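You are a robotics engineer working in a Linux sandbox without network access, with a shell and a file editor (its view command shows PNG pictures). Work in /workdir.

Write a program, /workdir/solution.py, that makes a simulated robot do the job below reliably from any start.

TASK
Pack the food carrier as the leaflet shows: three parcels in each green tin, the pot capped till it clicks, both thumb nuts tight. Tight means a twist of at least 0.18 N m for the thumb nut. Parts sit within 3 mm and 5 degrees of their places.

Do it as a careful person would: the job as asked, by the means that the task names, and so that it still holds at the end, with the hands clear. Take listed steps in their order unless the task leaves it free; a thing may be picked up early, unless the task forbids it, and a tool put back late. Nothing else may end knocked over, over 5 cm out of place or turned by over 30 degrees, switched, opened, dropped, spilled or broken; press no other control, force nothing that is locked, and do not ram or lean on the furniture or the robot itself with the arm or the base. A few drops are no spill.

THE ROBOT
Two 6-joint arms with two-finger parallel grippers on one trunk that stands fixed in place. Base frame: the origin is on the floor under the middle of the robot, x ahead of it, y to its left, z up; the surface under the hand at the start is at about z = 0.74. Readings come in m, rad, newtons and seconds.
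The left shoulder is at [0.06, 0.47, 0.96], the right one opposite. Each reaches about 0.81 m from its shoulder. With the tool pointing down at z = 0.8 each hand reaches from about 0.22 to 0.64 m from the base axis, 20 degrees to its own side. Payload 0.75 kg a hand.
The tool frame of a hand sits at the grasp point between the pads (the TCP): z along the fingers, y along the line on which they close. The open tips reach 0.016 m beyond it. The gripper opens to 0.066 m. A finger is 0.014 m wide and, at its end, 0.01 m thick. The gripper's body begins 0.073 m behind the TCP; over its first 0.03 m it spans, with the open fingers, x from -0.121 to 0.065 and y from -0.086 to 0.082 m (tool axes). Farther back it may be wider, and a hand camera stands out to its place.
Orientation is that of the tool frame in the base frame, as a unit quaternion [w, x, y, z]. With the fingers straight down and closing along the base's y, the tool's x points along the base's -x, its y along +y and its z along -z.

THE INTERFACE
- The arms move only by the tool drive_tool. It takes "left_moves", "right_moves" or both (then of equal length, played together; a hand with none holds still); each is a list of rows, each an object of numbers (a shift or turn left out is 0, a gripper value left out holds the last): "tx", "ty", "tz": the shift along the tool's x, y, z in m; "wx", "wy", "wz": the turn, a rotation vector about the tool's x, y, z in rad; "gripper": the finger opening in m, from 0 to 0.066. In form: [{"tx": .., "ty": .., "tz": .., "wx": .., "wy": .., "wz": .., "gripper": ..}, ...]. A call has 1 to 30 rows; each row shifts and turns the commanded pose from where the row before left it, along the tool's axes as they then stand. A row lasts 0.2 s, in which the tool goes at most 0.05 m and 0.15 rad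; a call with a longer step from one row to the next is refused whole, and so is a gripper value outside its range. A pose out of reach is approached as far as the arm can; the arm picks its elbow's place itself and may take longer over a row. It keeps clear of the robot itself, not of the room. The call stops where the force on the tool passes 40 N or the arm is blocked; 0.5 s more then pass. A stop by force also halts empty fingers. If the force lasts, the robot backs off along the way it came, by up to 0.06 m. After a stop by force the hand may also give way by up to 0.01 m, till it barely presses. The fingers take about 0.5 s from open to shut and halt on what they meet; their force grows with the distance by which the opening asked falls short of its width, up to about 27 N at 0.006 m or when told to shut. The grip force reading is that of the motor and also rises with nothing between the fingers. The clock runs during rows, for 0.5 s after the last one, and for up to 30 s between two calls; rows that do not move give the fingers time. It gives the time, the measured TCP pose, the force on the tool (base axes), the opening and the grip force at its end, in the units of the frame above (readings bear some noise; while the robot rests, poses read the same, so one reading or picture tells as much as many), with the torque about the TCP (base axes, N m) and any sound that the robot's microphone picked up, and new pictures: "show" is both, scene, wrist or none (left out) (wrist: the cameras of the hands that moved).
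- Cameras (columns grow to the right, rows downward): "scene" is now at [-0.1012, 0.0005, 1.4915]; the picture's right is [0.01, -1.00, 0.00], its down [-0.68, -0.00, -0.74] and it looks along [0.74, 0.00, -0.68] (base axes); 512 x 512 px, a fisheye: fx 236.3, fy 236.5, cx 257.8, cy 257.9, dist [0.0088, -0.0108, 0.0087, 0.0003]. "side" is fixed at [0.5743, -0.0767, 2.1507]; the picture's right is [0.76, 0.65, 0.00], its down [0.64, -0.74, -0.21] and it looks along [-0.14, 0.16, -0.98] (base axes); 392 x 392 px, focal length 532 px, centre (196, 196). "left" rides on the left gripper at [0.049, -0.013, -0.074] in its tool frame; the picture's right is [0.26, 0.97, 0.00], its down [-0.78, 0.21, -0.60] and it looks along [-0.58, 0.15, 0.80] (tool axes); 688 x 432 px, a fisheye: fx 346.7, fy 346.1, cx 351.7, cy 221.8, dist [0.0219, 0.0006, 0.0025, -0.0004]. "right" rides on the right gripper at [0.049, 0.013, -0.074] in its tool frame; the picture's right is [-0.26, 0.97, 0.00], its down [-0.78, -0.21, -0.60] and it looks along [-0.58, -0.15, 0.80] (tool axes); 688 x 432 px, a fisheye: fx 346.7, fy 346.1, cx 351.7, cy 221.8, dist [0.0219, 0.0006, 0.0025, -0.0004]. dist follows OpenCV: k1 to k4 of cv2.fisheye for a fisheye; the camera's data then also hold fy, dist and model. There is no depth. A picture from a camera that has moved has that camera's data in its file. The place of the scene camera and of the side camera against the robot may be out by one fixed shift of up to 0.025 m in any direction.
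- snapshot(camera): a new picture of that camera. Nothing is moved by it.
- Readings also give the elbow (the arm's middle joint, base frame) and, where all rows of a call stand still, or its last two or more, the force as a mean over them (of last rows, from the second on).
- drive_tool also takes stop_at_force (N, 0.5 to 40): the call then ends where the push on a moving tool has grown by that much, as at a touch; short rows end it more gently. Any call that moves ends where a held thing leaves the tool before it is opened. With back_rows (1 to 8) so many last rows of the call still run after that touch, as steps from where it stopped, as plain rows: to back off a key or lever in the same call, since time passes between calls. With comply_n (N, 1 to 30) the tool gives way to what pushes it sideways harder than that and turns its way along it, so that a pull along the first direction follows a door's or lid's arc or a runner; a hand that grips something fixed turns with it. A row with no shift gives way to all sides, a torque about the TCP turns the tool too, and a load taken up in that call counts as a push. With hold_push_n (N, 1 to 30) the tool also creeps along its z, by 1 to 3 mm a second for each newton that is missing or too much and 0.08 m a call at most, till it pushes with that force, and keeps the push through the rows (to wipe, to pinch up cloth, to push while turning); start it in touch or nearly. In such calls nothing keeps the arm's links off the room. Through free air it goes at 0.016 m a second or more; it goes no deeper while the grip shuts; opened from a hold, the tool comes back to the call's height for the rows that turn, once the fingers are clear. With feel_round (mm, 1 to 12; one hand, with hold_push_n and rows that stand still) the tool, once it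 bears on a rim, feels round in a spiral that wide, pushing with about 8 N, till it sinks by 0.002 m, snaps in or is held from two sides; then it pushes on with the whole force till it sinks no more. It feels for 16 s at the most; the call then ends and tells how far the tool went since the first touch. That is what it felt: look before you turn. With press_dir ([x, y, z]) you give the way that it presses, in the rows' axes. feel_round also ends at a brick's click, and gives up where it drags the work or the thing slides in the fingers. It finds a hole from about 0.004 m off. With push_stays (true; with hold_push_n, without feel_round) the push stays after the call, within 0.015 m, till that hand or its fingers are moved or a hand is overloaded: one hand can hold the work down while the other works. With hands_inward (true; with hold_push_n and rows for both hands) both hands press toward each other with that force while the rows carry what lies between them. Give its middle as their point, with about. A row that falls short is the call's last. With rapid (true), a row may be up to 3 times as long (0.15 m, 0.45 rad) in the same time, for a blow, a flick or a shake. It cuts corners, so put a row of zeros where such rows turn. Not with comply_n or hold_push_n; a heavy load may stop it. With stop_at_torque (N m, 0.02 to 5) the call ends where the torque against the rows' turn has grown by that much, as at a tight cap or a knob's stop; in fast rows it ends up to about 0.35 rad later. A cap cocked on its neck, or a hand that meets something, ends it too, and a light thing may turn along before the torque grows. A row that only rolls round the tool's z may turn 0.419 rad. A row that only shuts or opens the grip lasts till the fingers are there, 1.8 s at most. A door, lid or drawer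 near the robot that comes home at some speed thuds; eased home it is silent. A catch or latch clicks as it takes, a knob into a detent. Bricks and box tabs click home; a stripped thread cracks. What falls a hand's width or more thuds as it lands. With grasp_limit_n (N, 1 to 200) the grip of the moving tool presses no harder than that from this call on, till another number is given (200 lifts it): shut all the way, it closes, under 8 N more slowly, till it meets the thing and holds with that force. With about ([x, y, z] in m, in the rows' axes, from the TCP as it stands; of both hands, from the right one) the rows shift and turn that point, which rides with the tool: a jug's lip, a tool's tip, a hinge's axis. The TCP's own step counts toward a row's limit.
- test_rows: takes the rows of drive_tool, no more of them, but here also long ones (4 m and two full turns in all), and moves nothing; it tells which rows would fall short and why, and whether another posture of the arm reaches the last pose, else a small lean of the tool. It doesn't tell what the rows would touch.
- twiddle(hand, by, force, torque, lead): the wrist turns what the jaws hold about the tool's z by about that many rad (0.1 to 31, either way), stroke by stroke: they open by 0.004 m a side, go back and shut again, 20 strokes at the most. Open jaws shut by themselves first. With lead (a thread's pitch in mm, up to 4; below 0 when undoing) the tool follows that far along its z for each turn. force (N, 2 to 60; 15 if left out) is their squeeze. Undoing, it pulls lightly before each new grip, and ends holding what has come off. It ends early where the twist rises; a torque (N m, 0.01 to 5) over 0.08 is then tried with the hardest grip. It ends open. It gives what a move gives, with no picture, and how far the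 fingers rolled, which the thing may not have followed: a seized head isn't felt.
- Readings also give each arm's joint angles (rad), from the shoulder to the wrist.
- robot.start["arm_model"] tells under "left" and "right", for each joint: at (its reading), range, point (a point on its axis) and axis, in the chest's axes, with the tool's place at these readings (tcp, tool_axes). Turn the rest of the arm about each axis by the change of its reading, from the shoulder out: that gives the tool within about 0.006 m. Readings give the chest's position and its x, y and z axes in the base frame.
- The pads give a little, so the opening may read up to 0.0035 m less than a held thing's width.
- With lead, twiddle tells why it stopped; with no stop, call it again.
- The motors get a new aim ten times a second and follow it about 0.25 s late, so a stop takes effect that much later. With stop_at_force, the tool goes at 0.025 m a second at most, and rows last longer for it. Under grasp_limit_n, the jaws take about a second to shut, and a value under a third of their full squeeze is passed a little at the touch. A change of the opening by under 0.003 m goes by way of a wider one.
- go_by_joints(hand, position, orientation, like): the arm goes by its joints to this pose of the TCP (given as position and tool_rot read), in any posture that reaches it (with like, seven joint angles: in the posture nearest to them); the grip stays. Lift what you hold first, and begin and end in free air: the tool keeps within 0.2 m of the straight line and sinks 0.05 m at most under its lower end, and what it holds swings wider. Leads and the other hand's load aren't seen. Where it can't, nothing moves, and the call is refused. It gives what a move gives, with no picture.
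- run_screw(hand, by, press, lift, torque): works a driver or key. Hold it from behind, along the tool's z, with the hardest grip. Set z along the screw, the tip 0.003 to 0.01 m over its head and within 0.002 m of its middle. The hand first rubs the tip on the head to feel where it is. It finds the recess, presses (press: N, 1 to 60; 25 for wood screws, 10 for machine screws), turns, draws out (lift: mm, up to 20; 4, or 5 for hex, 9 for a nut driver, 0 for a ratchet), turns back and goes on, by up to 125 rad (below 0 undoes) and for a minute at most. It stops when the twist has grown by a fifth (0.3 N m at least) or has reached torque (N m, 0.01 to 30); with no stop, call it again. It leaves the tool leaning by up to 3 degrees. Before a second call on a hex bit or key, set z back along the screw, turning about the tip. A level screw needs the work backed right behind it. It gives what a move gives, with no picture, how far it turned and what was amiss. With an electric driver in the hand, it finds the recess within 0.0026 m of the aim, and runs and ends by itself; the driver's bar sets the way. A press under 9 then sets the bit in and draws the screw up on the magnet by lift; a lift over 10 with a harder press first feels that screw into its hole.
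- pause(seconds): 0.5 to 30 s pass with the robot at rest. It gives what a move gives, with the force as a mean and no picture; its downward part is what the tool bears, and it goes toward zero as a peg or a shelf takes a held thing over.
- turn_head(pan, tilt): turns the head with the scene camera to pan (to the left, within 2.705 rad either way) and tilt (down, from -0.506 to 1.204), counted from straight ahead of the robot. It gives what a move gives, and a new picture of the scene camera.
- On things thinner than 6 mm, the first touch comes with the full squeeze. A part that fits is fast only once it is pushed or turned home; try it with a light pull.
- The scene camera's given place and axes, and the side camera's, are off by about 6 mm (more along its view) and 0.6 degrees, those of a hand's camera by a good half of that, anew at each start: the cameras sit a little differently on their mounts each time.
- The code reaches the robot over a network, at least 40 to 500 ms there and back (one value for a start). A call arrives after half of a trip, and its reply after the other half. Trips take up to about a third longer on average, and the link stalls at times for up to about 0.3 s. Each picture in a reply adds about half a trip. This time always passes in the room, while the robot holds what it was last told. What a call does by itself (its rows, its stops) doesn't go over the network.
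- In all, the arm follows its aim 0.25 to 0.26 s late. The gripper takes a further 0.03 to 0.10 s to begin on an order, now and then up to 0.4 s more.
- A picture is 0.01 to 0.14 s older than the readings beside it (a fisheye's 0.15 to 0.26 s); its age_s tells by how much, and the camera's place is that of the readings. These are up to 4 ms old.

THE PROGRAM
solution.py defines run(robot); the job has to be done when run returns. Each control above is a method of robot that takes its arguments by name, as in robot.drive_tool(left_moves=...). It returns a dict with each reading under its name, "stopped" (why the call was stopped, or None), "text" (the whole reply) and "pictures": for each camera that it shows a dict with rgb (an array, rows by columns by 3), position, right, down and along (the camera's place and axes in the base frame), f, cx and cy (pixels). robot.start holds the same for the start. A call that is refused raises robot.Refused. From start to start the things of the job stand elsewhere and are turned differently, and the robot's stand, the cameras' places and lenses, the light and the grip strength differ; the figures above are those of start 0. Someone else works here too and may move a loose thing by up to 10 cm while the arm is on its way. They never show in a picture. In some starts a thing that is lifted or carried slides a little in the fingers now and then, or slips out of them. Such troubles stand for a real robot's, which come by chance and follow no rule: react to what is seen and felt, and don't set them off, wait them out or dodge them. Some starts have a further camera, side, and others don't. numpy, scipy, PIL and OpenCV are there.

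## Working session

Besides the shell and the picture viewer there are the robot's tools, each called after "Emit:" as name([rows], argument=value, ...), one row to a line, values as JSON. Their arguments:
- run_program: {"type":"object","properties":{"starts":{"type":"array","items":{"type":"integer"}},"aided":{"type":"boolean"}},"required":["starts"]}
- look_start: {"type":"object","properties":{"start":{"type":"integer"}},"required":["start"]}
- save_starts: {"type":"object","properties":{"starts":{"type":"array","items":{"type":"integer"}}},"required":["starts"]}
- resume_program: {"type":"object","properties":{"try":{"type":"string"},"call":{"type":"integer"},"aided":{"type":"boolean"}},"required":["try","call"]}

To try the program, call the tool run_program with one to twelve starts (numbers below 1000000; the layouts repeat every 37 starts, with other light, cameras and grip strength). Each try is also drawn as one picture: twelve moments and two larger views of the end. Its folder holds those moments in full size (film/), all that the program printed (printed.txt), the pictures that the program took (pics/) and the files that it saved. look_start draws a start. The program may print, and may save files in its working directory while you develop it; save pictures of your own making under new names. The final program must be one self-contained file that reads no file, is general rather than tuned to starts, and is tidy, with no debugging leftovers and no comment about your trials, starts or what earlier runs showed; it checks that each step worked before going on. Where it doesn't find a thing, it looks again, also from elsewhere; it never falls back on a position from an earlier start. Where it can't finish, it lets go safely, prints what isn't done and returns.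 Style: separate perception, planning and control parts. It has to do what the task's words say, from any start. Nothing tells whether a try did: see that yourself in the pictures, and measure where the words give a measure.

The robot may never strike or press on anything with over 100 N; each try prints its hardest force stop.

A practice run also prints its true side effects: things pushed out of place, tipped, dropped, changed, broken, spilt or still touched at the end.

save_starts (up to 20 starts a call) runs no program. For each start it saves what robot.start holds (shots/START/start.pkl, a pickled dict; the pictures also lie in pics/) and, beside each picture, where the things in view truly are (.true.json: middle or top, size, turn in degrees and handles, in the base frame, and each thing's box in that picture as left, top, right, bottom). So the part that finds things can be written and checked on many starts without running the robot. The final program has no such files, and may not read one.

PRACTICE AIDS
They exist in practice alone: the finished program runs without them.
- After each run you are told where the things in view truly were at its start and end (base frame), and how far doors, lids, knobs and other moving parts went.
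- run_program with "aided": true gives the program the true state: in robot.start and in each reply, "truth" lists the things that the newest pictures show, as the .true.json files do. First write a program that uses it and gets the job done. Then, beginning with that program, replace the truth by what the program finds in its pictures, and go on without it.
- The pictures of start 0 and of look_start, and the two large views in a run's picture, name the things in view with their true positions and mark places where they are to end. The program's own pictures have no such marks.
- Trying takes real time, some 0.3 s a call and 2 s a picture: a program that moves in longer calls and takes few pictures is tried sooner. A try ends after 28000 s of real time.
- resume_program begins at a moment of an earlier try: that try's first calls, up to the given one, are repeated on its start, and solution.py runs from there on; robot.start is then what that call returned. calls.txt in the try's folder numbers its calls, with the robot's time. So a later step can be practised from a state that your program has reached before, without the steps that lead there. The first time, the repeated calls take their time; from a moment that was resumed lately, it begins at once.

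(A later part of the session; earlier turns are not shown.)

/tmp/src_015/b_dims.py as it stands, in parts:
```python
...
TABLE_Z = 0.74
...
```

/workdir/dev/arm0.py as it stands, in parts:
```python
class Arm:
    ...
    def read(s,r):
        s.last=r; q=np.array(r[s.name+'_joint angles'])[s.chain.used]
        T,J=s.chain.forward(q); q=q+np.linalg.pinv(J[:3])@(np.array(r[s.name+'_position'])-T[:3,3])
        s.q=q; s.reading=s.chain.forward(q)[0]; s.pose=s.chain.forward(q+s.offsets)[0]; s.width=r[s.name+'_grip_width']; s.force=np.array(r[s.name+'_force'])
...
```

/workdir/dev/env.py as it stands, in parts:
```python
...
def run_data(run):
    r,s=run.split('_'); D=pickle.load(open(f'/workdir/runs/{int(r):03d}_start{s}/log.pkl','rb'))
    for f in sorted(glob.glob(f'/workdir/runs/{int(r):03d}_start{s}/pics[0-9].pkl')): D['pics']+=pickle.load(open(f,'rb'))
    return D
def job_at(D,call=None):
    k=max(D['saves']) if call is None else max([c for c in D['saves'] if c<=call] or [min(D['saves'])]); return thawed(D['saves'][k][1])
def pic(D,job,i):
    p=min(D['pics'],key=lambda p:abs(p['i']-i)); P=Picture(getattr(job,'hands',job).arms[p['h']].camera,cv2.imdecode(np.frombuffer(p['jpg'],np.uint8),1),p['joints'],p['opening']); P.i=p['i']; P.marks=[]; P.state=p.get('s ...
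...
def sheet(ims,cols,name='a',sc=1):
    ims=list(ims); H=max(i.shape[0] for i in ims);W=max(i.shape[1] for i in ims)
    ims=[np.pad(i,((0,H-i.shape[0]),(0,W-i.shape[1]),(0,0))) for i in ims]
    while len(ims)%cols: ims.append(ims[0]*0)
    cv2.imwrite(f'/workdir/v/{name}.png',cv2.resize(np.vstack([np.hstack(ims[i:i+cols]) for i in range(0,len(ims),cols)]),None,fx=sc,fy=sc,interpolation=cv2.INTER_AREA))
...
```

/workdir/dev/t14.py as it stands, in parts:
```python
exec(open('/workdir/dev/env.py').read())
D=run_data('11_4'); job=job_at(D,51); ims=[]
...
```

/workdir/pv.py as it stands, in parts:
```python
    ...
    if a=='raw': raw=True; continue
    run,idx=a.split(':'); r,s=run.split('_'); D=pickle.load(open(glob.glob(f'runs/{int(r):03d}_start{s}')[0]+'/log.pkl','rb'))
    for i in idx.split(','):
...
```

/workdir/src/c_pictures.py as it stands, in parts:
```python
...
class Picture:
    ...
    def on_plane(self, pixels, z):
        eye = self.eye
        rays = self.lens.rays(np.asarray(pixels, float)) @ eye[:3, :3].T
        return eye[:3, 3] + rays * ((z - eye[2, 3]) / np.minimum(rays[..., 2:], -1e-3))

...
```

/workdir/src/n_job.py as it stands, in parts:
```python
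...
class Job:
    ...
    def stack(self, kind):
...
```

Emit:
run_program(starts=[122,200,201,202,203,204,205,206,207,208,209,210], aided=true)

```text
start 122: the program ran to its end; ended at 104 s after 46 calls; force stops 0; side effects: none; picture: runs/027_start122/film.png
truly, at the start (base frame, m): carrier frame middle [0.374, 0.159, 0.809], turned -105.0 degrees; ribbed tin middle [0.376, 0.423, 0.759], turned -72.0 degrees; steamed leaf parcel middle [0.376, -0.028, 0.753], turned 158.0 degrees; steamed leaf parcel middle [0.601, -0.232, 0.749], turned -12.0 degrees; steamed leaf parcel middle [0.462, -0.036, 0.753], turned -85.0 degrees; ribbed tin middle [0.672, 0.448, 0.759], turned 19.0 degrees; steamed leaf parcel middle [0.348, -0.137, 0.753], turned -90.0 degrees; steamed leaf parcel middle [0.408, -0.117, 0.753], turned 98.0 degrees; steamed leaf parcel middle [0.468, -0.13, 0.753], turned -89.0 degrees; sauce tin middle [0.567, 0.196, 0.759], turned -93.0 degrees; chilli paste pot middle [0.353, -0.237, 0.753], turned 5.0 degrees; carrier lid middle [0.586, -0.025, 0.762], turned -90.0 degrees; pot cap middle [0.466, -0.266, 0.745], turned 130.0 degrees; thumb nut middle [0.548, -0.181, 0.748], turned 178.0 degrees; thumb nut middle [0.349, -0.296, 0.748], turned 141.0 degrees; parcel tray middle [0.405, -0.087, 0.745], turned -87.0 degrees
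truly, at the end (base frame, m): carrier frame middle [0.374, 0.159, 0.809], turned -105.0 degrees; ribbed tin middle [0.376, 0.423, 0.759], turned -72.0 degrees; steamed leaf parcel middle [0.376, -0.028, 0.753], turned 158.0 degrees; steamed leaf parcel middle [0.601, -0.232, 0.749], turned -12.0 degrees; steamed leaf parcel middle [0.462, -0.036, 0.753], turned -85.0 degrees; ribbed tin middle [0.672, 0.448, 0.759], turned 19.0 degrees; steamed leaf parcel middle [0.348, -0.137, 0.753], turned -90.0 degrees; steamed leaf parcel middle [0.408, -0.117, 0.753], turned 98.0 degrees; steamed leaf parcel middle [0.468, -0.13, 0.753], turned -89.0 degrees; sauce tin middle [0.567, 0.196, 0.759], turned -93.0 degrees; chilli paste pot middle [0.353, -0.237, 0.753], turned 5.0 degrees; carrier lid middle [0.586, -0.025, 0.762], turned -90.0 degrees; pot cap middle [0.466, -0.266, 0.745], turned 130.0 degrees; thumb nut middle [0.548, -0.181, 0.748], turned 178.0 degrees; thumb nut middle [0.349, -0.296, 0.748], turned 141.0 degrees; parcel tray middle [0.405, -0.087, 0.745], turned -87.0 degrees
{'lid': 1, 'parcel': 6, 'pot': 1, 'cap': 1, 'thumb nut': 2}

start 200: the program ran to its end; ended at 111 s after 46 calls; force stops 0; side effects: none; picture: runs/027_start200/film.png
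truly, at the start (base frame, m): carrier frame middle [0.369, 0.269, 0.809], turned -78.0 degrees; ribbed tin middle [0.385, 0.488, 0.759], turned -96.0 degrees; steamed leaf parcel middle [0.659, -0.075, 0.749], turned -77.0 degrees; steamed leaf parcel middle [0.376, 0.068, 0.753], turned -90.0 degrees; steamed leaf parcel middle [0.436, 0.072, 0.753], turned -84.0 degrees; ribbed tin middle [0.605, 0.559, 0.759], turned -164.0 degrees; steamed leaf parcel middle [0.405, -0.035, 0.753], turned -115.0 degrees; steamed leaf parcel middle [0.698, -0.173, 0.749], turned -47.0 degrees; steamed leaf parcel middle [0.528, -0.205, 0.749], turned -132.0 degrees; sauce tin middle [0.554, 0.345, 0.759], turned -93.0 degrees; chilli paste pot middle [0.338, -0.144, 0.753], turned -113.0 degrees; carrier lid middle [0.571, 0.124, 0.762], turned -89.0 degrees; pot cap middle [0.446, -0.179, 0.745], turned -95.0 degrees; thumb nut middle [0.577, -0.025, 0.748], turned 114.0 degrees; thumb nut middle [0.404, -0.237, 0.748], turned 177.0 degrees; parcel tray middle [0.379, 0.021, 0.745], turned -86.0 degrees
truly, at the end (base frame, m): carrier frame middle [0.369, 0.269, 0.809], turned -78.0 degrees; ribbed tin middle [0.385, 0.488, 0.759], turned -96.0 degrees; steamed leaf parcel middle [0.659, -0.075, 0.749], turned -77.0 degrees; steamed leaf parcel middle [0.376, 0.068, 0.753], turned -90.0 degrees; steamed leaf parcel middle [0.436, 0.072, 0.753], turned -84.0 degrees; ribbed tin middle [0.605, 0.559, 0.759], turned -164.0 degrees; steamed leaf parcel middle [0.405, -0.035, 0.753], turned -115.0 degrees; steamed leaf parcel middle [0.698, -0.173, 0.749], turned -47.0 degrees; steamed leaf parcel middle [0.528, -0.205, 0.749], turned -132.0 degrees; sauce tin middle [0.554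, 0.345, 0.759], turned -93.0 degrees; chilli paste pot middle [0.338, -0.144, 0.753], turned -113.0 degrees; carrier lid middle [0.571, 0.124, 0.762], turned -89.0 degrees; pot cap middle [0.446, -0.179, 0.745], turned -95.0 degrees; thumb nut middle [0.577, -0.025, 0.748], turned 114.0 degrees; thumb nut middle [0.404, -0.237, 0.748], turned 177.0 degrees; parcel tray middle [0.379, 0.021, 0.745], turned -86.0 degrees
{}

start 201: the program ran to its end; ended at 103 s after 46 calls; force stops 0; side effects: none; picture: runs/027_start201/film.png
truly, at the start (base frame, m): carrier frame middle [0.29, 0.214, 0.809], turned -98.0 degrees; ribbed tin middle [0.276, 0.422, 0.759], turned -91.0 degrees; steamed leaf parcel middle [0.246, -0.005, 0.753], turned -93.0 degrees; steamed leaf parcel middle [0.306, -0.011, 0.753], turned -100.0 degrees; steamed leaf parcel middle [0.45, -0.261, 0.749], turned -92.0 degrees; ribbed tin middle [0.52, 0.459, 0.759], turned -41.0 degrees; steamed leaf parcel middle [0.265, -0.092, 0.753], turned 144.0 degrees; steamed leaf parcel middle [0.593, -0.263, 0.749], turned 4.0 degrees; steamed leaf parcel middle [0.356, -0.111, 0.753], turned -98.0 degrees; sauce tin middle [0.47, 0.196, 0.759], turned -88.0 degrees; chilli paste pot middle [0.287, -0.216, 0.753], turned -174.0 degrees; carrier lid middle [0.486, -0.025, 0.762], turned -90.0 degrees; pot cap middle [0.369, -0.239, 0.745], turned -94.0 degrees; thumb nut middle [0.51, -0.204, 0.748], turned -14.0 degrees; thumb nut middle [0.298, -0.335, 0.748], turned -145.0 degrees; parcel tray middle [0.301, -0.058, 0.745], turned -96.0 degrees
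truly, at the end (base frame, m): carrier frame middle [0.29, 0.214, 0.809], turned -98.0 degrees; ribbed tin middle [0.276, 0.422, 0.759], turned -91.0 degrees; steamed leaf parcel middle [0.246, -0.005, 0.753], turned -93.0 degrees; steamed leaf parcel middle [0.306, -0.011, 0.753], turned -100.0 degrees; steamed leaf parcel middle [0.45, -0.261, 0.749], turned -92.0 degrees; ribbed tin middle [0.52, 0.459, 0.759], turned -41.0 degrees; steamed leaf parcel middle [0.265, -0.092, 0.753], turned 144.0 degrees; steamed leaf parcel middle [0.593, -0.263, 0.749], turned 4.0 degrees; steamed leaf parcel middle [0.356, -0.111, 0.753], turned -98.0 degrees; sauce tin middle [0.47, 0.196, 0.759], turned -88.0 degrees; chilli paste pot middle [0.287, -0.216, 0.753], turned -174.0 degrees; carrier lid middle [0.486, -0.025, 0.762], turned -90.0 degrees; pot cap middle [0.369, -0.239, 0.745], turned -94.0 degrees; thumb nut middle [0.51, -0.204, 0.748], turned -14.0 degrees; thumb nut middle [0.298, -0.335, 0.748], turned -145.0 degrees; parcel tray middle [0.301, -0.058, 0.745], turned -96.0 degrees
{'parcel': 2}

start 202: the program ran to its end; ended at 104 s after 46 calls; force stops 0; side effects: none; picture: runs/027_start202/film.png
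truly, at the start (base frame, m): carrier frame middle [0.296, 0.161, 0.809], turned -84.0 degrees; ribbed tin middle [0.282, 0.422, 0.759], turned -108.0 degrees; steamed leaf parcel middle [0.245, -0.027, 0.753], turned -88.0 degrees; steamed leaf parcel middle [0.305, -0.028, 0.753], turned -95.0 degrees; steamed leaf parcel middle [0.365, -0.03, 0.753], turned -89.0 degrees; ribbed tin middle [0.499, 0.446, 0.759], turned -82.0 degrees; steamed leaf parcel middle [0.593, -0.231, 0.749], turned 25.0 degrees; steamed leaf parcel middle [0.32, -0.127, 0.753], turned -141.0 degrees; steamed leaf parcel middle [0.321, -0.313, 0.749], turned -175.0 degrees; sauce tin middle [0.464, 0.195, 0.759], turned -90.0 degrees; chilli paste pot middle [0.224, -0.239, 0.753], turned -62.0 degrees; carrier lid middle [0.486, -0.025, 0.762], turned -90.0 degrees; pot cap middle [0.33, -0.239, 0.745], turned 32.0 degrees; thumb nut middle [0.478, -0.251, 0.748], turned -83.0 degrees; thumb nut middle [0.387, -0.31, 0.748], turned -172.0 degrees; parcel tray middle [0.304, -0.075, 0.745], turned -91.0 degrees
truly, at the end (base frame, m): carrier frame middle [0.296, 0.161, 0.809], turned -84.0 degrees; ribbed tin middle [0.282, 0.422, 0.759], turned -108.0 degrees; steamed leaf parcel middle [0.245, -0.027, 0.753], turned -88.0 degrees; steamed leaf parcel middle [0.305, -0.028, 0.753], turned -95.0 degrees; steamed leaf parcel middle [0.365, -0.03, 0.753], turned -89.0 degrees; ribbed tin middle [0.499, 0.446, 0.759], turned -82.0 degrees; steamed leaf parcel middle [0.593, -0.231, 0.749], turned 25.0 degrees; steamed leaf parcel middle [0.32, -0.127, 0.753], turned -141.0 degrees; steamed leaf parcel middle [0.321, -0.313, 0.749], turned -175.0 degrees; sauce tin middle [0.464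, 0.195, 0.759], turned -90.0 degrees; chilli paste pot middle [0.224, -0.239, 0.753], turned -62.0 degrees; carrier lid middle [0.486, -0.025, 0.762], turned -90.0 degrees; pot cap middle [0.33, -0.239, 0.745], turned 32.0 degrees; thumb nut middle [0.478, -0.251, 0.748], turned -83.0 degrees; thumb nut middle [0.387, -0.31, 0.748], turned -172.0 degrees; parcel tray middle [0.304, -0.075, 0.745], turned -91.0 degrees
{}

start 203: the program ran to its end; ended at 111 s after 46 calls; force stops 0; side effects: none; picture: runs/027_start203/film.png
truly, at the start (base frame, m): carrier frame middle [0.31, 0.339, 0.809], turned -89.0 degrees; ribbed tin middle [0.297, 0.657, 0.759], turned -114.0 degrees; steamed leaf parcel middle [0.239, 0.177, 0.753], turned -87.0 degrees; steamed leaf parcel middle [0.299, 0.177, 0.753], turned -94.0 degrees; steamed leaf parcel middle [0.359, 0.177, 0.753], turned -88.0 degrees; ribbed tin middle [0.485, 0.651, 0.759], turned 88.0 degrees; steamed leaf parcel middle [0.398, -0.018, 0.749], turned 167.0 degrees; steamed leaf parcel middle [0.299, 0.083, 0.753], turned -86.0 degrees; steamed leaf parcel middle [0.359, 0.083, 0.753], turned -92.0 degrees; sauce tin middle [0.468, 0.4, 0.759], turned -91.0 degrees; chilli paste pot middle [0.271, -0.059, 0.753], turned 152.0 degrees; carrier lid middle [0.482, 0.165, 0.762], turned -91.0 degrees; pot cap middle [0.358, -0.126, 0.745], turned 163.0 degrees; thumb nut middle [0.542, 0.018, 0.748], turned -14.0 degrees; thumb nut middle [0.453, -0.082, 0.748], turned 156.0 degrees; parcel tray middle [0.299, 0.13, 0.745], turned -90.0 degrees
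truly, at the end (base frame, m): carrier frame middle [0.31, 0.339, 0.809], turned -89.0 degrees; ribbed tin middle [0.297, 0.657, 0.759], turned -114.0 degrees; steamed leaf parcel middle [0.239, 0.177, 0.753], turned -87.0 degrees; steamed leaf parcel middle [0.299, 0.177, 0.753], turned -94.0 degrees; steamed leaf parcel middle [0.359, 0.177, 0.753], turned -88.0 degrees; ribbed tin middle [0.485, 0.651, 0.759], turned 88.0 degrees; steamed leaf parcel middle [0.398, -0.018, 0.749], turned 167.0 degrees; steamed leaf parcel middle [0.299, 0.083, 0.753], turned -86.0 degrees; steamed leaf parcel middle [0.359, 0.083, 0.753], turned -92.0 degrees; sauce tin middle [0.468, 0.4, 0.759], turned -91.0 degrees; chilli paste pot middle [0.271, -0.059, 0.753], turned 152.0 degrees; carrier lid middle [0.482, 0.165, 0.762], turned -91.0 degrees; pot cap middle [0.358, -0.126, 0.745], turned 163.0 degrees; thumb nut middle [0.542, 0.018, 0.748], turned -14.0 degrees; thumb nut middle [0.453, -0.082, 0.748], turned 156.0 degrees; press leg middle [0.454, -0.275, 0.79], turned -90.0 degrees
{}

start 204: the program ran to its end; ended at 96 s after 46 calls; force stops 0; side effects: none; picture: runs/027_start204/film.png
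truly, at the start (base frame, m): carrier frame middle [0.258, 0.231, 0.809], turned -90.0 degrees; ribbed tin middle [0.28, 0.512, 0.759], turned -90.0 degrees; steamed leaf parcel middle [0.23, 0.04, 0.753], turned -92.0 degrees; steamed leaf parcel middle [0.29, 0.035, 0.753], turned -99.0 degrees; steamed leaf parcel middle [0.569, -0.181, 0.749], turned 152.0 degrees; ribbed tin middle [0.511, 0.507, 0.759], turned 49.0 degrees; steamed leaf parcel middle [0.222, -0.054, 0.753], turned -98.0 degrees; steamed leaf parcel middle [0.341, -0.066, 0.753], turned 95.0 degrees; steamed leaf parcel middle [0.462, -0.193, 0.749], turned 75.0 degrees; sauce tin middle [0.436, 0.237, 0.759], turned -85.0 degrees; chilli paste pot middle [0.229, -0.26, 0.753], turned -151.0 degrees; carrier lid middle [0.477, 0.025, 0.762], turned -95.0 degrees; pot cap middle [0.291, -0.175, 0.745], turned -15.0 degrees; thumb nut middle [0.486, -0.274, 0.748], turned -143.0 degrees; thumb nut middle [0.37, -0.183, 0.748], turned 114.0 degrees; parcel tray middle [0.286, -0.012, 0.745], turned -95.0 degrees
truly, at the end (base frame, m): carrier frame middle [0.258, 0.231, 0.809], turned -90.0 degrees; ribbed tin middle [0.28, 0.512, 0.759], turned -90.0 degrees; steamed leaf parcel middle [0.23, 0.04, 0.753], turned -92.0 degrees; steamed leaf parcel middle [0.29, 0.035, 0.753], turned -99.0 degrees; steamed leaf parcel middle [0.569, -0.181, 0.749], turned 152.0 degrees; ribbed tin middle [0.511, 0.507, 0.759], turned 49.0 degrees; steamed leaf parcel middle [0.222, -0.054, 0.753], turned -98.0 degrees; steamed leaf parcel middle [0.341, -0.066, 0.753], turned 95.0 degrees; steamed leaf parcel middle [0.462, -0.193, 0.749], turned 75.0 degrees; sauce tin middle [0.436, 0.237, 0.759],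 turned -85.0 degrees; chilli paste pot middle [0.229, -0.26, 0.753], turned -151.0 degrees; carrier lid middle [0.477, 0.025, 0.762], turned -95.0 degrees; pot cap middle [0.291, -0.175, 0.745], turned -15.0 degrees; thumb nut middle [0.486, -0.274, 0.748], turned -143.0 degrees; thumb nut middle [0.37, -0.183, 0.748], turned 114.0 degrees; parcel tray middle [0.286, -0.012, 0.745], turned -95.0 degrees
{}

start 205: the program ran to its end; ended at 106 s after 46 calls; force stops 0; side effects: none; picture: runs/027_start205/film.png
truly, at the start (base frame, m): carrier frame middle [0.305, 0.246, 0.809], turned -90.0 degrees; ribbed tin middle [0.273, 0.473, 0.759], turned -76.0 degrees; steamed leaf parcel middle [0.236, 0.074, 0.753], turned -86.0 degrees; steamed leaf parcel middle [0.333, 0.066, 0.753], turned -72.0 degrees; steamed leaf parcel middle [0.606, -0.197, 0.749], turned -155.0 degrees; ribbed tin middle [0.513, 0.522, 0.759], turned 74.0 degrees; steamed leaf parcel middle [0.238, -0.02, 0.753], turned -92.0 degrees; steamed leaf parcel middle [0.298, -0.019, 0.753], turned -85.0 degrees; steamed leaf parcel middle [0.518, -0.108, 0.749], turned -38.0 degrees; sauce tin middle [0.464, 0.245, 0.759], turned -90.0 degrees; chilli paste pot middle [0.32, -0.191, 0.753], turned 133.0 degrees; carrier lid middle [0.483, 0.033, 0.762], turned -90.0 degrees; pot cap middle [0.419, -0.248, 0.745], turned 97.0 degrees; thumb nut middle [0.372, -0.126, 0.748], turned -85.0 degrees; thumb nut middle [0.214, -0.3, 0.748], turned 13.0 degrees; parcel tray middle [0.297, 0.028, 0.745], turned -89.0 degrees
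truly, at the end (base frame, m): carrier frame middle [0.305, 0.246, 0.809], turned -90.0 degrees; ribbed tin middle [0.273, 0.473, 0.759], turned -76.0 degrees; steamed leaf parcel middle [0.236, 0.074, 0.753], turned -86.0 degrees; steamed leaf parcel middle [0.333, 0.066, 0.753], turned -72.0 degrees; steamed leaf parcel middle [0.606, -0.197, 0.749], turned -155.0 degrees; ribbed tin middle [0.513, 0.522, 0.759], turned 74.0 degrees; steamed leaf parcel middle [0.238, -0.02, 0.753], turned -92.0 degrees; steamed leaf parcel middle [0.298, -0.019, 0.753], turned -85.0 degrees; steamed leaf parcel middle [0.518, -0.108, 0.749], turned -38.0 degrees; sauce tin middle [0.464, 0.245, 0.759], turned -90.0 degrees; chilli paste pot middle [0.32, -0.191, 0.753], turned 133.0 degrees; carrier lid middle [0.483, 0.033, 0.762], turned -90.0 degrees; pot cap middle [0.419, -0.248, 0.745], turned 97.0 degrees; thumb nut middle [0.372, -0.126, 0.748], turned -85.0 degrees; thumb nut middle [0.214, -0.3, 0.748], turned 13.0 degrees; parcel tray middle [0.297, 0.028, 0.745], turned -89.0 degrees
{}

start 206: the program ran to its end; ended at 96 s after 46 calls; force stops 0; side effects: none; picture: runs/027_start206/film.png
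truly, at the start (base frame, m): carrier frame middle [0.278, 0.19, 0.809], turned -88.0 degrees; ribbed tin middle [0.317, 0.499, 0.759], turned 107.0 degrees; steamed leaf parcel middle [0.235, 0.019, 0.753], turned -84.0 degrees; steamed leaf parcel middle [0.295, 0.023, 0.753], turned -91.0 degrees; steamed leaf parcel middle [0.355, 0.026, 0.753], turned -85.0 degrees; ribbed tin middle [0.563, 0.522, 0.759], turned 85.0 degrees; steamed leaf parcel middle [0.241, -0.075, 0.753], turned -90.0 degrees; steamed leaf parcel middle [0.469, -0.178, 0.749], turned -86.0 degrees; steamed leaf parcel middle [0.361, -0.068, 0.753], turned -89.0 degrees; sauce tin middle [0.46, 0.236, 0.759], turned -93.0 degrees; chilli paste pot middle [0.315, -0.305, 0.753], turned 149.0 degrees; carrier lid middle [0.486, 0.025, 0.762], turned -90.0 degrees; pot cap middle [0.257, -0.179, 0.745], turned -16.0 degrees; thumb nut middle [0.558, -0.244, 0.748], turned -49.0 degrees; thumb nut middle [0.544, -0.135, 0.748], turned -4.0 degrees; parcel tray middle [0.298, -0.024, 0.745], turned -87.0 degrees
truly, at the end (base frame, m): carrier frame middle [0.278, 0.19, 0.809], turned -88.0 degrees; ribbed tin middle [0.317, 0.499, 0.759], turned 107.0 degrees; steamed leaf parcel middle [0.235, 0.019, 0.753], turned -84.0 degrees; steamed leaf parcel middle [0.295, 0.023, 0.753], turned -91.0 degrees; steamed leaf parcel middle [0.355, 0.026, 0.753], turned -85.0 degrees; ribbed tin middle [0.563, 0.522, 0.759], turned 85.0 degrees; steamed leaf parcel middle [0.241, -0.075, 0.753], turned -90.0 degrees; steamed leaf parcel middle [0.469, -0.178, 0.749], turned -86.0 degrees; steamed leaf parcel middle [0.361, -0.068, 0.753], turned -89.0 degrees; sauce tin middle [0.46, 0.236, 0.759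], turned -93.0 degrees; chilli paste pot middle [0.315, -0.305, 0.753], turned 149.0 degrees; carrier lid middle [0.486, 0.025, 0.762], turned -90.0 degrees; pot cap middle [0.257, -0.179, 0.745], turned -16.0 degrees; thumb nut middle [0.558, -0.244, 0.748], turned -49.0 degrees; thumb nut middle [0.544, -0.135, 0.748], turned -4.0 degrees; parcel tray middle [0.298, -0.024, 0.745], turned -87.0 degrees
{}

start 207: the program ran to its end; ended at 98 s after 46 calls; force stops 0; side effects: none; picture: runs/027_start207/film.png
truly, at the start (base frame, m): carrier frame middle [0.326, 0.166, 0.809], turned -90.0 degrees; ribbed tin middle [0.309, 0.378, 0.759], turned -87.0 degrees; steamed leaf parcel middle [0.277, -0.078, 0.753], turned -93.0 degrees; steamed leaf parcel middle [0.279, -0.414, 0.749], turned -104.0 degrees; steamed leaf parcel middle [0.343, 0.037, 0.749], turned -170.0 degrees; ribbed tin middle [0.538, 0.419, 0.759], turned 23.0 degrees; steamed leaf parcel middle [0.366, -0.077, 0.753], turned 114.0 degrees; steamed leaf parcel middle [0.356, -0.198, 0.753], turned -173.0 degrees; steamed leaf parcel middle [0.452, -0.292, 0.749], turned -80.0 degrees; sauce tin middle [0.506, 0.178, 0.759], turned -85.0 degrees; chilli paste pot middle [0.289, -0.313, 0.753], turned -85.0 degrees; carrier lid middle [0.532, -0.06, 0.762], turned -92.0 degrees; pot cap middle [0.534, -0.205, 0.745], turned -128.0 degrees; thumb nut middle [0.512, -0.384, 0.748], turned -100.0 degrees; thumb nut middle [0.623, -0.295, 0.748], turned -59.0 degrees; parcel tray middle [0.332, -0.131, 0.745], turned -96.0 degrees
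truly, at the end (base frame, m): carrier frame middle [0.326, 0.166, 0.809], turned -90.0 degrees; ribbed tin middle [0.309, 0.378, 0.759], turned -87.0 degrees; steamed leaf parcel middle [0.277, -0.078, 0.753], turned -93.0 degrees; steamed leaf parcel middle [0.279, -0.414, 0.749], turned -104.0 degrees; steamed leaf parcel middle [0.343, 0.037, 0.749], turned -170.0 degrees; ribbed tin middle [0.538, 0.419, 0.759], turned 23.0 degrees; steamed leaf parcel middle [0.366, -0.077, 0.753], turned 114.0 degrees; steamed leaf parcel middle [0.356, -0.198, 0.753], turned -173.0 degrees; steamed leaf parcel middle [0.452, -0.292, 0.749], turned -80.0 degrees; sauce tin middle [0.506, 0.178, 0.759], turned -85.0 degrees; chilli paste pot middle [0.289, -0.313, 0.753], turned -85.0 degrees; carrier lid middle [0.532, -0.06, 0.762], turned -92.0 degrees; pot cap middle [0.534, -0.205, 0.745], turned -128.0 degrees; thumb nut middle [0.512, -0.384, 0.748], turned -100.0 degrees; thumb nut middle [0.623, -0.295, 0.748], turned -59.0 degrees; parcel tray middle [0.332, -0.131, 0.745], turned -96.0 degrees
{}

start 208: the program ran to its end; ended at 96 s after 46 calls; force stops 0; side effects: none; picture: runs/027_start208/film.png
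truly, at the start (base frame, m): carrier frame middle [0.378, 0.279, 0.809], turned -74.0 degrees; ribbed tin middle [0.386, 0.528, 0.759], turned -101.0 degrees; steamed leaf parcel middle [0.333, 0.095, 0.753], turned -92.0 degrees; steamed leaf parcel middle [0.392, 0.09, 0.753], turned -99.0 degrees; steamed leaf parcel middle [0.533, -0.254, 0.749], turned 93.0 degrees; ribbed tin middle [0.644, 0.581, 0.759], turned 7.0 degrees; steamed leaf parcel middle [0.389, -0.229, 0.749], turned 82.0 degrees; steamed leaf parcel middle [0.347, -0.003, 0.753], turned -119.0 degrees; steamed leaf parcel middle [0.703, -0.164, 0.749], turned 91.0 degrees; sauce tin middle [0.56, 0.28, 0.759], turned -93.0 degrees; chilli paste pot middle [0.36, -0.133, 0.753], turned -90.0 degrees; carrier lid middle [0.58, 0.072, 0.762], turned -87.0 degrees; pot cap middle [0.432, -0.123, 0.745], turned 8.0 degrees; thumb nut middle [0.584, -0.074, 0.748], turned -146.0 degrees; thumb nut middle [0.649, -0.108, 0.748], turned 152.0 degrees; parcel tray middle [0.388, 0.043, 0.745], turned -95.0 degrees
truly, at the end (base frame, m): carrier frame middle [0.378, 0.279, 0.809], turned -74.0 degrees; ribbed tin middle [0.386, 0.528, 0.759], turned -101.0 degrees; steamed leaf parcel middle [0.333, 0.095, 0.753], turned -92.0 degrees; steamed leaf parcel middle [0.392, 0.09, 0.753], turned -99.0 degrees; steamed leaf parcel middle [0.533, -0.254, 0.749], turned 93.0 degrees; ribbed tin middle [0.644, 0.581, 0.759], turned 7.0 degrees; steamed leaf parcel middle [0.389, -0.229, 0.749], turned 82.0 degrees; steamed leaf parcel middle [0.347, -0.003, 0.753], turned -119.0 degrees; steamed leaf parcel middle [0.703, -0.164, 0.749], turned 91.0 degrees; sauce tin middle [0.56, 0.28, 0.759], turned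 -93.0 degrees; chilli paste pot middle [0.36, -0.133, 0.753], turned -90.0 degrees; carrier lid middle [0.58, 0.072, 0.762], turned -87.0 degrees; pot cap middle [0.432, -0.123, 0.745], turned 8.0 degrees; thumb nut middle [0.584, -0.074, 0.748], turned -146.0 degrees; thumb nut middle [0.649, -0.108, 0.748], turned 152.0 degrees; parcel tray middle [0.388, 0.043, 0.745], turned -95.0 degrees
{}

start 209: the program ran to its end; ended at 107 s after 46 calls; force stops 0; side effects: none; picture: runs/027_start209/film.png
truly, at the start (base frame, m): carrier frame middle [0.286, 0.211, 0.809], turned -101.0 degrees; ribbed tin middle [0.275, 0.484, 0.759], turned -88.0 degrees; steamed leaf parcel middle [0.261, 0.042, 0.753], turned -138.0 degrees; steamed leaf parcel middle [0.238, -0.256, 0.749], turned -27.0 degrees; steamed leaf parcel middle [0.353, -0.065, 0.753], turned -94.0 degrees; ribbed tin middle [0.496, 0.514, 0.759], turned -30.0 degrees; steamed leaf parcel middle [0.326, -0.311, 0.749], turned -66.0 degrees; steamed leaf parcel middle [0.266, -0.058, 0.753], turned -154.0 degrees; steamed leaf parcel middle [0.621, -0.184, 0.749], turned 88.0 degrees; sauce tin middle [0.46, 0.258, 0.759], turned -92.0 degrees; chilli paste pot middle [0.51, -0.307, 0.753], turned -87.0 degrees; carrier lid middle [0.481, 0.016, 0.762], turned -91.0 degrees; pot cap middle [0.345, -0.196, 0.745], turned 33.0 degrees; thumb nut middle [0.596, -0.083, 0.748], turned -157.0 degrees; thumb nut middle [0.431, -0.146, 0.748], turned -31.0 degrees; parcel tray middle [0.299, -0.02, 0.745], turned -90.0 degrees
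truly, at the end (base frame, m): carrier frame middle [0.286, 0.211, 0.809], turned -101.0 degrees; ribbed tin middle [0.275, 0.484, 0.759], turned -88.0 degrees; steamed leaf parcel middle [0.261, 0.042, 0.753], turned -138.0 degrees; steamed leaf parcel middle [0.238, -0.256, 0.749], turned -27.0 degrees; steamed leaf parcel middle [0.353, -0.065, 0.753], turned -94.0 degrees; ribbed tin middle [0.496, 0.514, 0.759], turned -30.0 degrees; steamed leaf parcel middle [0.326, -0.311, 0.749], turned -66.0 degrees; steamed leaf parcel middle [0.266, -0.058, 0.753], turned -154.0 degrees; steamed leaf parcel middle [0.621, -0.184, 0.749], turned 88.0 degrees; sauce tin middle [0.46, 0.258, 0.759], turned -92.0 degrees; chilli paste pot middle [0.51, -0.307, 0.753], turned -87.0 degrees; carrier lid middle [0.481, 0.016, 0.762], turned -91.0 degrees; pot cap middle [0.345, -0.196, 0.745], turned 33.0 degrees; thumb nut middle [0.596, -0.083, 0.748], turned -157.0 degrees; thumb nut middle [0.431, -0.146, 0.748], turned -31.0 degrees; parcel tray middle [0.299, -0.02, 0.745], turned -90.0 degrees
{}

start 210: the program ran to its end; ended at 90 s after 46 calls; force stops 0; side effects: none; picture: runs/027_start210/film.png
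truly, at the start (base frame, m): carrier frame middle [0.344, 0.165, 0.809], turned -82.0 degrees; ribbed tin middle [0.353, 0.381, 0.759], turned -99.0 degrees; steamed leaf parcel middle [0.286, -0.051, 0.753], turned -94.0 degrees; steamed leaf parcel middle [0.345, -0.059, 0.753], turned -101.0 degrees; steamed leaf parcel middle [0.365, -0.288, 0.749], turned -97.0 degrees; ribbed tin middle [0.557, 0.4, 0.759], turned -105.0 degrees; steamed leaf parcel middle [0.309, -0.394, 0.749], turned -109.0 degrees; steamed leaf parcel middle [0.512, -0.259, 0.749], turned 119.0 degrees; steamed leaf parcel middle [0.399, -0.149, 0.753], turned -90.0 degrees; sauce tin middle [0.514, 0.157, 0.759], turned -88.0 degrees; chilli paste pot middle [0.28, -0.266, 0.753], turned 152.0 degrees; carrier lid middle [0.536, -0.075, 0.762], turned -90.0 degrees; pot cap middle [0.544, -0.364, 0.745], turned -3.0 degrees; thumb nut middle [0.632, -0.227, 0.748], turned 146.0 degrees; thumb nut middle [0.452, -0.38, 0.748], turned -177.0 degrees; parcel tray middle [0.339, -0.105, 0.745], turned -97.0 degrees
truly, at the end (base frame, m): carrier frame middle [0.344, 0.165, 0.809], turned -82.0 degrees; ribbed tin middle [0.353, 0.381, 0.759], turned -99.0 degrees; steamed leaf parcel middle [0.286, -0.051, 0.753], turned -94.0 degrees; steamed leaf parcel middle [0.345, -0.059, 0.753], turned -101.0 degrees; steamed leaf parcel middle [0.365, -0.288, 0.749], turned -97.0 degrees; ribbed tin middle [0.557, 0.4, 0.759], turned -105.0 degrees; steamed leaf parcel middle [0.309, -0.394, 0.749], turned -109.0 degrees; steamed leaf parcel middle [0.512, -0.259, 0.749], turned 119.0 degrees; steamed leaf parcel middle [0.399, -0.149, 0.753], turned -90.0 degrees; sauce tin middle [0.514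, 0.157, 0.759], turned -88.0 degrees; chilli paste pot middle [0.28, -0.266, 0.753], turned 152.0 degrees; carrier lid middle [0.536, -0.075, 0.762], turned -90.0 degrees; pot cap middle [0.544, -0.364, 0.745], turned -3.0 degrees; thumb nut middle [0.632, -0.227, 0.748], turned 146.0 degrees; thumb nut middle [0.452, -0.38, 0.748], turned -177.0 degrees; parcel tray middle [0.339, -0.105, 0.745], turned -97.0 degrees
{}
```

```bash
cd /workdir && sed -i "s#D=pickle.load(open(glob.glob(f'runs/{int(r):03d}_start{s}')\[0\]+'/log.pkl','rb'))#d=f'runs/{int(r):03d}_start{s}'; D=pickle.load(open(d+'/log.pkl','rb')); D['pics']+=[p for f in glob.glob(d+'/pics[0-9].pkl') for p in pickle.load(open(f,'rb'))]#" pv.py && grep -hE " (ground|found)" runs/027_*/notes.txt | cut -c1-330; cat > dev/raw.py <<'E'
exec(open('/workdir/dev/env.py').read())
D=run_data(sys.argv[1]); ims=[]
for p in D['pics'][:14]:
    im=cv2.imdecode(np.frombuffer(p['jpg'],np.uint8),1)[...,::-1].copy(); cv2.putText(im,f"{p['i']} {p['white'].round()}",(4,30),0,1,(255,0,255),2); ims.append(im)
sheet(ims,4,sc=0.5)
E
python3 dev/raw.py 27_122
```

```text
 46 found [('pot', 6), ('thumb nut', 6), ('cap', 5), ('frame', 4), ('thumb nut', 4), ('green tin', 4), ('green tin', 2), ('yellow tin', 2)]
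 46 ground [0.4, 0.26] [612. 680.] 90.00 [ 264. -252.]
 46 found [('frame', 9), ('parcel', 8), ('parcel', 8), ('yellow tin', 7), ('parcel', 7), ('lid', 6), ('cap', 6), ('green tin', 6), ('parcel', 6), ('pot', 5), ('thumb nut', 4), ('green tin', 4), ('thumb nut', 4), ('parcel', 4), ('parcel', 3)]
 46 ground [0.83, 0.73] [380.  16.] 96.00 [660. 216.]
 46 found [('parcel', 7), ('parcel', 7), ('green tin', 5), ('parcel', 5), ('lid', 5), ('thumb nut', 5), ('pot', 4), ('cap', 4), ('green tin', 4), ('yellow tin', 3), ('frame', 2), ('thumb nut', 2), ('parcel', 2)]
 46 ground [0.64, 0.58] [248. -48.] 90.00 [564. 140.]
 46 found [('frame', 7), ('green tin', 6), ('parcel', 6), ('cap', 6), ('parcel', 6), ('yellow tin', 5), ('parcel', 5), ('parcel', 5), ('parcel', 5), ('thumb nut', 5), ('lid', 5), ('parcel', 4), ('thumb nut', 4), ('green tin', 4), ('pot', 4)]
 46 ground [0.71, 0.72] [300. -80.] 90.00 [556. 120.]
 46 found [('parcel', 10), ('parcel', 9), ('frame', 8), ('parcel', 7), ('parcel', 7), ('parcel', 7), ('thumb nut', 6), ('yellow tin', 6), ('pot', 6), ('thumb nut', 6), ('lid', 5), ('cap', 5), ('green tin', 4), ('parcel', 2), ('green tin', 2)]
 46 ground [0.73, 0.71] [304. 128.] 90.00 [568. 320.]
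 46 found [('yellow tin', 9), ('parcel', 9), ('parcel', 7), ('lid', 7), ('pot', 6), ('cap', 6), ('parcel', 6), ('parcel', 6), ('frame', 5), ('green tin', 5), ('thumb nut', 5), ('thumb nut', 5), ('parcel', 4), ('green tin', 4), ('parcel', 2)]
 46 ground [0.85, 0.66] [284. -16.] 84.00 [552. 168.]
 46 found [('parcel', 9), ('frame', 7), ('parcel', 7), ('parcel', 7), ('yellow tin', 6), ('pot', 6), ('cap', 6), ('lid', 6), ('parcel', 6), ('green tin', 5), ('parcel', 5), ('parcel', 5), ('thumb nut', 4), ('thumb nut', 3), ('green tin', 2)]
 46 ground [0.77, 0.74] [300.  28.] 90.00 [556. 172.]
 46 found [('parcel', 10), ('parcel', 9), ('lid', 7), ('parcel', 7), ('parcel', 7), ('thumb nut', 7), ('thumb nut', 7), ('yellow tin', 6), ('parcel', 5), ('green tin', 5), ('cap', 5), ('frame', 4), ('green tin', 4), ('pot', 3), ('parcel', 3)]
 46 ground [0.73, 0.67] [300. -24.] 90.00 [560. 168.]
 46 found [('parcel', 10), ('frame', 8), ('cap', 7), ('green tin', 6), ('parcel', 6), ('parcel', 6), ('lid', 6), ('thumb nut', 6), ('yellow tin', 5), ('parcel', 5), ('green tin', 5), ('parcel', 5), ('thumb nut', 3), ('parcel', 2), ('pot', 2)]
 46 ground [0.76, 0.71] [ 328. -128.] 84.00 [600.  72.]
 46 found [('frame', 8), ('parcel', 8), ('lid', 7), ('parcel', 7), ('parcel', 6), ('cap', 6), ('parcel', 6), ('parcel', 6), ('green tin', 5), ('parcel', 5), ('pot', 5), ('yellow tin', 5), ('thumb nut', 5), ('thumb nut', 5), ('green tin', 2)]
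 46 ground [0.78, 0.73] [384.  40.] 84.00 [652. 220.]
 46 found [('parcel', 9), ('parcel', 7), ('frame', 6), ('yellow tin', 6), ('cap', 6), ('lid', 6), ('green tin', 5), ('parcel', 5), ('parcel', 5), ('pot', 5), ('thumb nut', 5), ('parcel', 4), ('green tin', 3), ('thumb nut', 3), ('parcel', 2)]
 46 ground [0.79, 0.76] [292. -16.] 90.00 [552. 176.]
 46 found [('frame', 8), ('green tin', 6), ('green tin', 6), ('parcel', 6), ('parcel', 6), ('pot', 6), ('thumb nut', 6), ('lid', 6), ('yellow tin', 5), ('parcel', 5), ('parcel', 5), ('parcel', 5), ('cap', 4), ('thumb nut', 3), ('parcel', 2)]
 46 ground [0.75, 0.7] [ 332. -104.] 84.00 [596.  76.]
```

View /workdir/v/a.png

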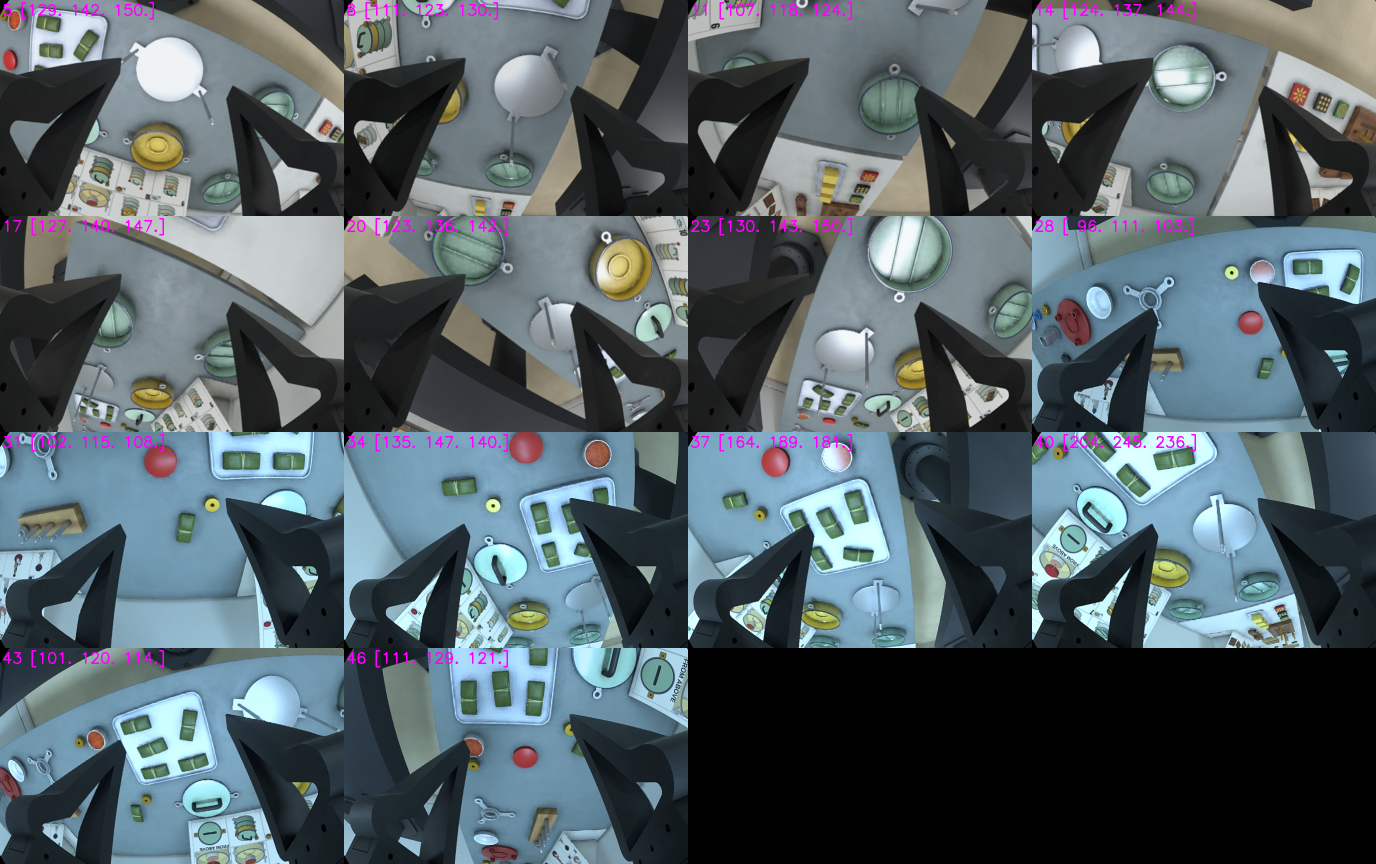

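```bash
cd /workdir && cat > dev/white.py <<'E'
exec(open('/workdir/dev/env.py').read())
np.set_printoptions(precision=2)
for run in sys.argv[1:]:
    D=run_data(run); job=job_at(D,46); out={'left':[],'right':[]}
    for p in D['pics']:
        P=pic(D,job,p['i']); grid=np.stack(np.meshgrid(*(np.arange(0,n,6) for n in P.lens.size)),-1).reshape(-1,2)
        s,c=P.on_plane(grid,TABLE_Z),P.rgb[grid[:,1],grid[:,0]]+1.0
        ok=(s[:,0]>.2)&(s[:,0]<.7)&(np.abs(s[:,1])<.6)&(c.mean(1)>60)
        if ok.sum()<100: continue
        L=np.log(c[ok]); m=np.median(L,0)
        for w in (.08,.05,.03,.03):
            o=L-m; k=np.exp(-o.var(1)/w**2-(o.mean(1)/.25)**2); m=k@L/k.sum()
        out[p['h']].append((np.exp(m),p['white'],k.sum()/len(grid)))
    for h,o in out.items():
        m=np.array([a for a,b,c in o]); w=np.array([b for a,b,c in o]); u=np.median(m[:7],0)
        ch=lambda x:(x/x.mean(-1,keepdims=True))
        print(run,h[0],'table',u.round(),'ratio %.2f'%(u.max()/u.min()),'chroma dev',np.abs(ch(m[:7])-ch(u)).max(1),'expo',m[:7].mean(1)/u.mean(),'old dev %.2f'%np.abs(ch(w)-ch(u)).max())
        if len(o)>7: print('    later expo',np.percentile(m[7:].mean(1)/u.mean(),[0,10,50,90,100]),'chroma',np.percentile(np.abs(ch(m[7:])-ch(u)).max(1),[50,75,90,100]),'old expo',np.percentile(w[7:].mean(1)/u.mean(),[0,10,50,90,100]))
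E
python3 dev/white.py 27_122 27_20{0..9} 27_210 26_112 21_0
```

```text
27_122 l table [124. 137. 144.] ratio 1.16 chroma dev [0. 0. 0. 0. 0. 0. 0.] expo [1.04 0.9  0.86 1.   1.02 0.99 1.04] old dev 0.00
27_122 r table [115. 154. 179.] ratio 1.56 chroma dev [0. 0. 0. 0. 0. 0. 0.] expo [0.94 0.99 1.04 1.1  1.09 1.   0.93] old dev 0.20
27_200 l table [129. 138. 149.] ratio 1.16 chroma dev [0. 0. 0. 0. 0. 0. 0.] expo [0.99 1.   0.95 1.1  1.   1.02 1.02] old dev 0.00
27_200 r table [139. 146. 154.] ratio 1.11 chroma dev [0. 0. 0. 0. 0. 0. 0.] expo [1.   0.98 1.06 1.18 1.07 0.97 0.98] old dev 0.00
27_201 l table [122. 126. 128.] ratio 1.05 chroma dev [0.   0.   0.01 0.   0.   0.   0.  ] expo [1.1  0.93 0.86 1.   1.03 0.99 1.05] old dev 0.00
27_201 r table [120. 129. 134.] ratio 1.12 chroma dev [0. 0. 0. 0. 0. 0. 0.] expo [0.93 1.01 0.99 1.07 1.08 1.   1.  ] old dev 0.00
27_202 l table [116. 120. 115.] ratio 1.04 chroma dev [0.01 0.   0.   0.   0.   0.   0.  ] expo [1.06 1.06 0.98 0.99 0.96 1.   1.05] old dev 0.01
27_202 r table [117. 123. 118.] ratio 1.04 chroma dev [0. 0. 0. 0. 0. 0. 0.] expo [0.93 1.01 0.95 1.11 1.03 1.   0.91] old dev 0.00
27_203 l table [131. 139. 141.] ratio 1.07 chroma dev [0. 0. 0. 0. 0. 0. 0.] expo [0.99 0.97 1.03 1.   1.11 0.96 1.01] old dev 0.00
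27_203 r table [128. 135. 134.] ratio 1.05 chroma dev [0. 0. 0. 0. 0. 0. 0.] expo [1.   0.96 1.06 1.05 0.99 1.06 0.91] old dev 0.00
27_204 l table [109. 119. 126.] ratio 1.16 chroma dev [0. 0. 0. 0. 0. 0. 0.] expo [1.06 0.99 0.95 1.   1.03 0.98 1.07] old dev 0.00
27_204 r table [144. 158. 169.] ratio 1.18 chroma dev [0. 0. 0. 0. 0. 0. 0.] expo [1.   0.91 0.92 1.14 1.07 1.01 0.97] old dev 0.00
27_205 l table [136. 139. 142.] ratio 1.04 chroma dev [0.   0.   0.01 0.   0.   0.   0.  ] expo [1.   1.12 0.94 1.   0.98 0.98 1.07] old dev 0.00
27_205 r table [153. 155. 156.] ratio 1.02 chroma dev [0. 0. 0. 0. 0. 0. 0.] expo [1.   0.89 1.   1.07 0.99 1.02 1.  ] old dev 0.00
27_206 l table [102. 118. 130.] ratio 1.27 chroma dev [0.   0.   0.01 0.   0.01 0.   0.  ] expo [1.   0.91 0.95 1.03 1.04 0.92 1.08] old dev 0.01
27_206 r table [115. 129. 140.] ratio 1.21 chroma dev [0. 0. 0. 0. 0. 0. 0.] expo [0.97 1.   1.05 1.11 1.06 0.97 0.96] old dev 0.00
27_207 l table [121. 132. 137.] ratio 1.13 chroma dev [0. 0. 0. 0. 0. 0. 0.] expo [1.01 1.03 0.9  0.94 1.   0.88 1.02] old dev 0.00
27_207 r table [129. 142. 152.] ratio 1.18 chroma dev [0. 0. 0. 0. 0. 0. 0.] expo [1.01 1.03 1.08 1.   0.94 0.96 0.94] old dev 0.00
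27_208 l table [137. 144. 146.] ratio 1.07 chroma dev [0.   0.01 0.   0.   0.   0.   0.  ] expo [1.07 0.95 1.   1.05 1.09 0.94 1.  ] old dev 0.00
27_208 r table [144. 152. 157.] ratio 1.09 chroma dev [0. 0. 0. 0. 0. 0. 0.] expo [1.   0.89 0.99 1.05 1.01 1.06 0.9 ] old dev 0.00
27_209 l table [126. 134. 134.] ratio 1.06 chroma dev [0.   0.   0.01 0.   0.   0.   0.  ] expo [1.05 1.   0.97 0.98 1.03 1.   1.13] old dev 0.00
27_209 r table [117. 125. 127.] ratio 1.08 chroma dev [0. 0. 0. 0. 0. 0. 0.] expo [0.96 0.95 0.97 1.14 1.16 1.07 1.  ] old dev 0.00
27_210 l table [121. 127. 125.] ratio 1.05 chroma dev [0.   0.   0.01 0.   0.   0.   0.  ] expo [0.92 1.06 0.86 0.94 1.06 1.   1.  ] old dev 0.00
27_210 r table [145. 155. 154.] ratio 1.06 chroma dev [0. 0. 0. 0. 0. 0. 0.] expo [1.   0.94 1.01 1.09 0.96 1.03 0.89] old dev 0.00
26_112 l table [139. 137. 131.] ratio 1.06 chroma dev [0.   0.   0.01 0.   0.   0.   0.  ] expo [1.   1.01 0.93 1.   0.99 1.   1.11] old dev 0.00
    later expo [0.88 0.95 1.05 1.15 1.18] chroma [0.   0.01 0.02 0.08] old expo [0.88 0.95 1.04 1.16 1.18]
26_112 r table [129. 132. 130.] ratio 1.02 chroma dev [0. 0. 0. 0. 0. 0. 0.] expo [0.98 0.99 1.02 1.16 1.18 0.91 1.  ] old dev 0.00
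21_0 l table [132. 142. 144.] ratio 1.10 chroma dev [0.01 0.01 0.01 0.   0.   0.   0.  ] expo [1.06 0.93 1.08 0.92 1.03 1.   0.94] old dev 0.01
    later expo [0.84 0.9  0.96 1.02 1.05] chroma [0.   0.   0.   0.01] old expo [0.84 0.9  0.96 1.02 1.05]
21_0 r table [115. 125. 127.] ratio 1.10 chroma dev [0.   0.   0.   0.02 0.   0.   0.  ] expo [1.   1.03 1.   1.12 1.12 0.94 0.95] old dev 0.00
    later expo [1.1 1.1 1.1 1.1 1.1] chroma [0.01 0.01 0.01 0.01] old expo [1.1 1.1 1.1 1.1 1.1]
```

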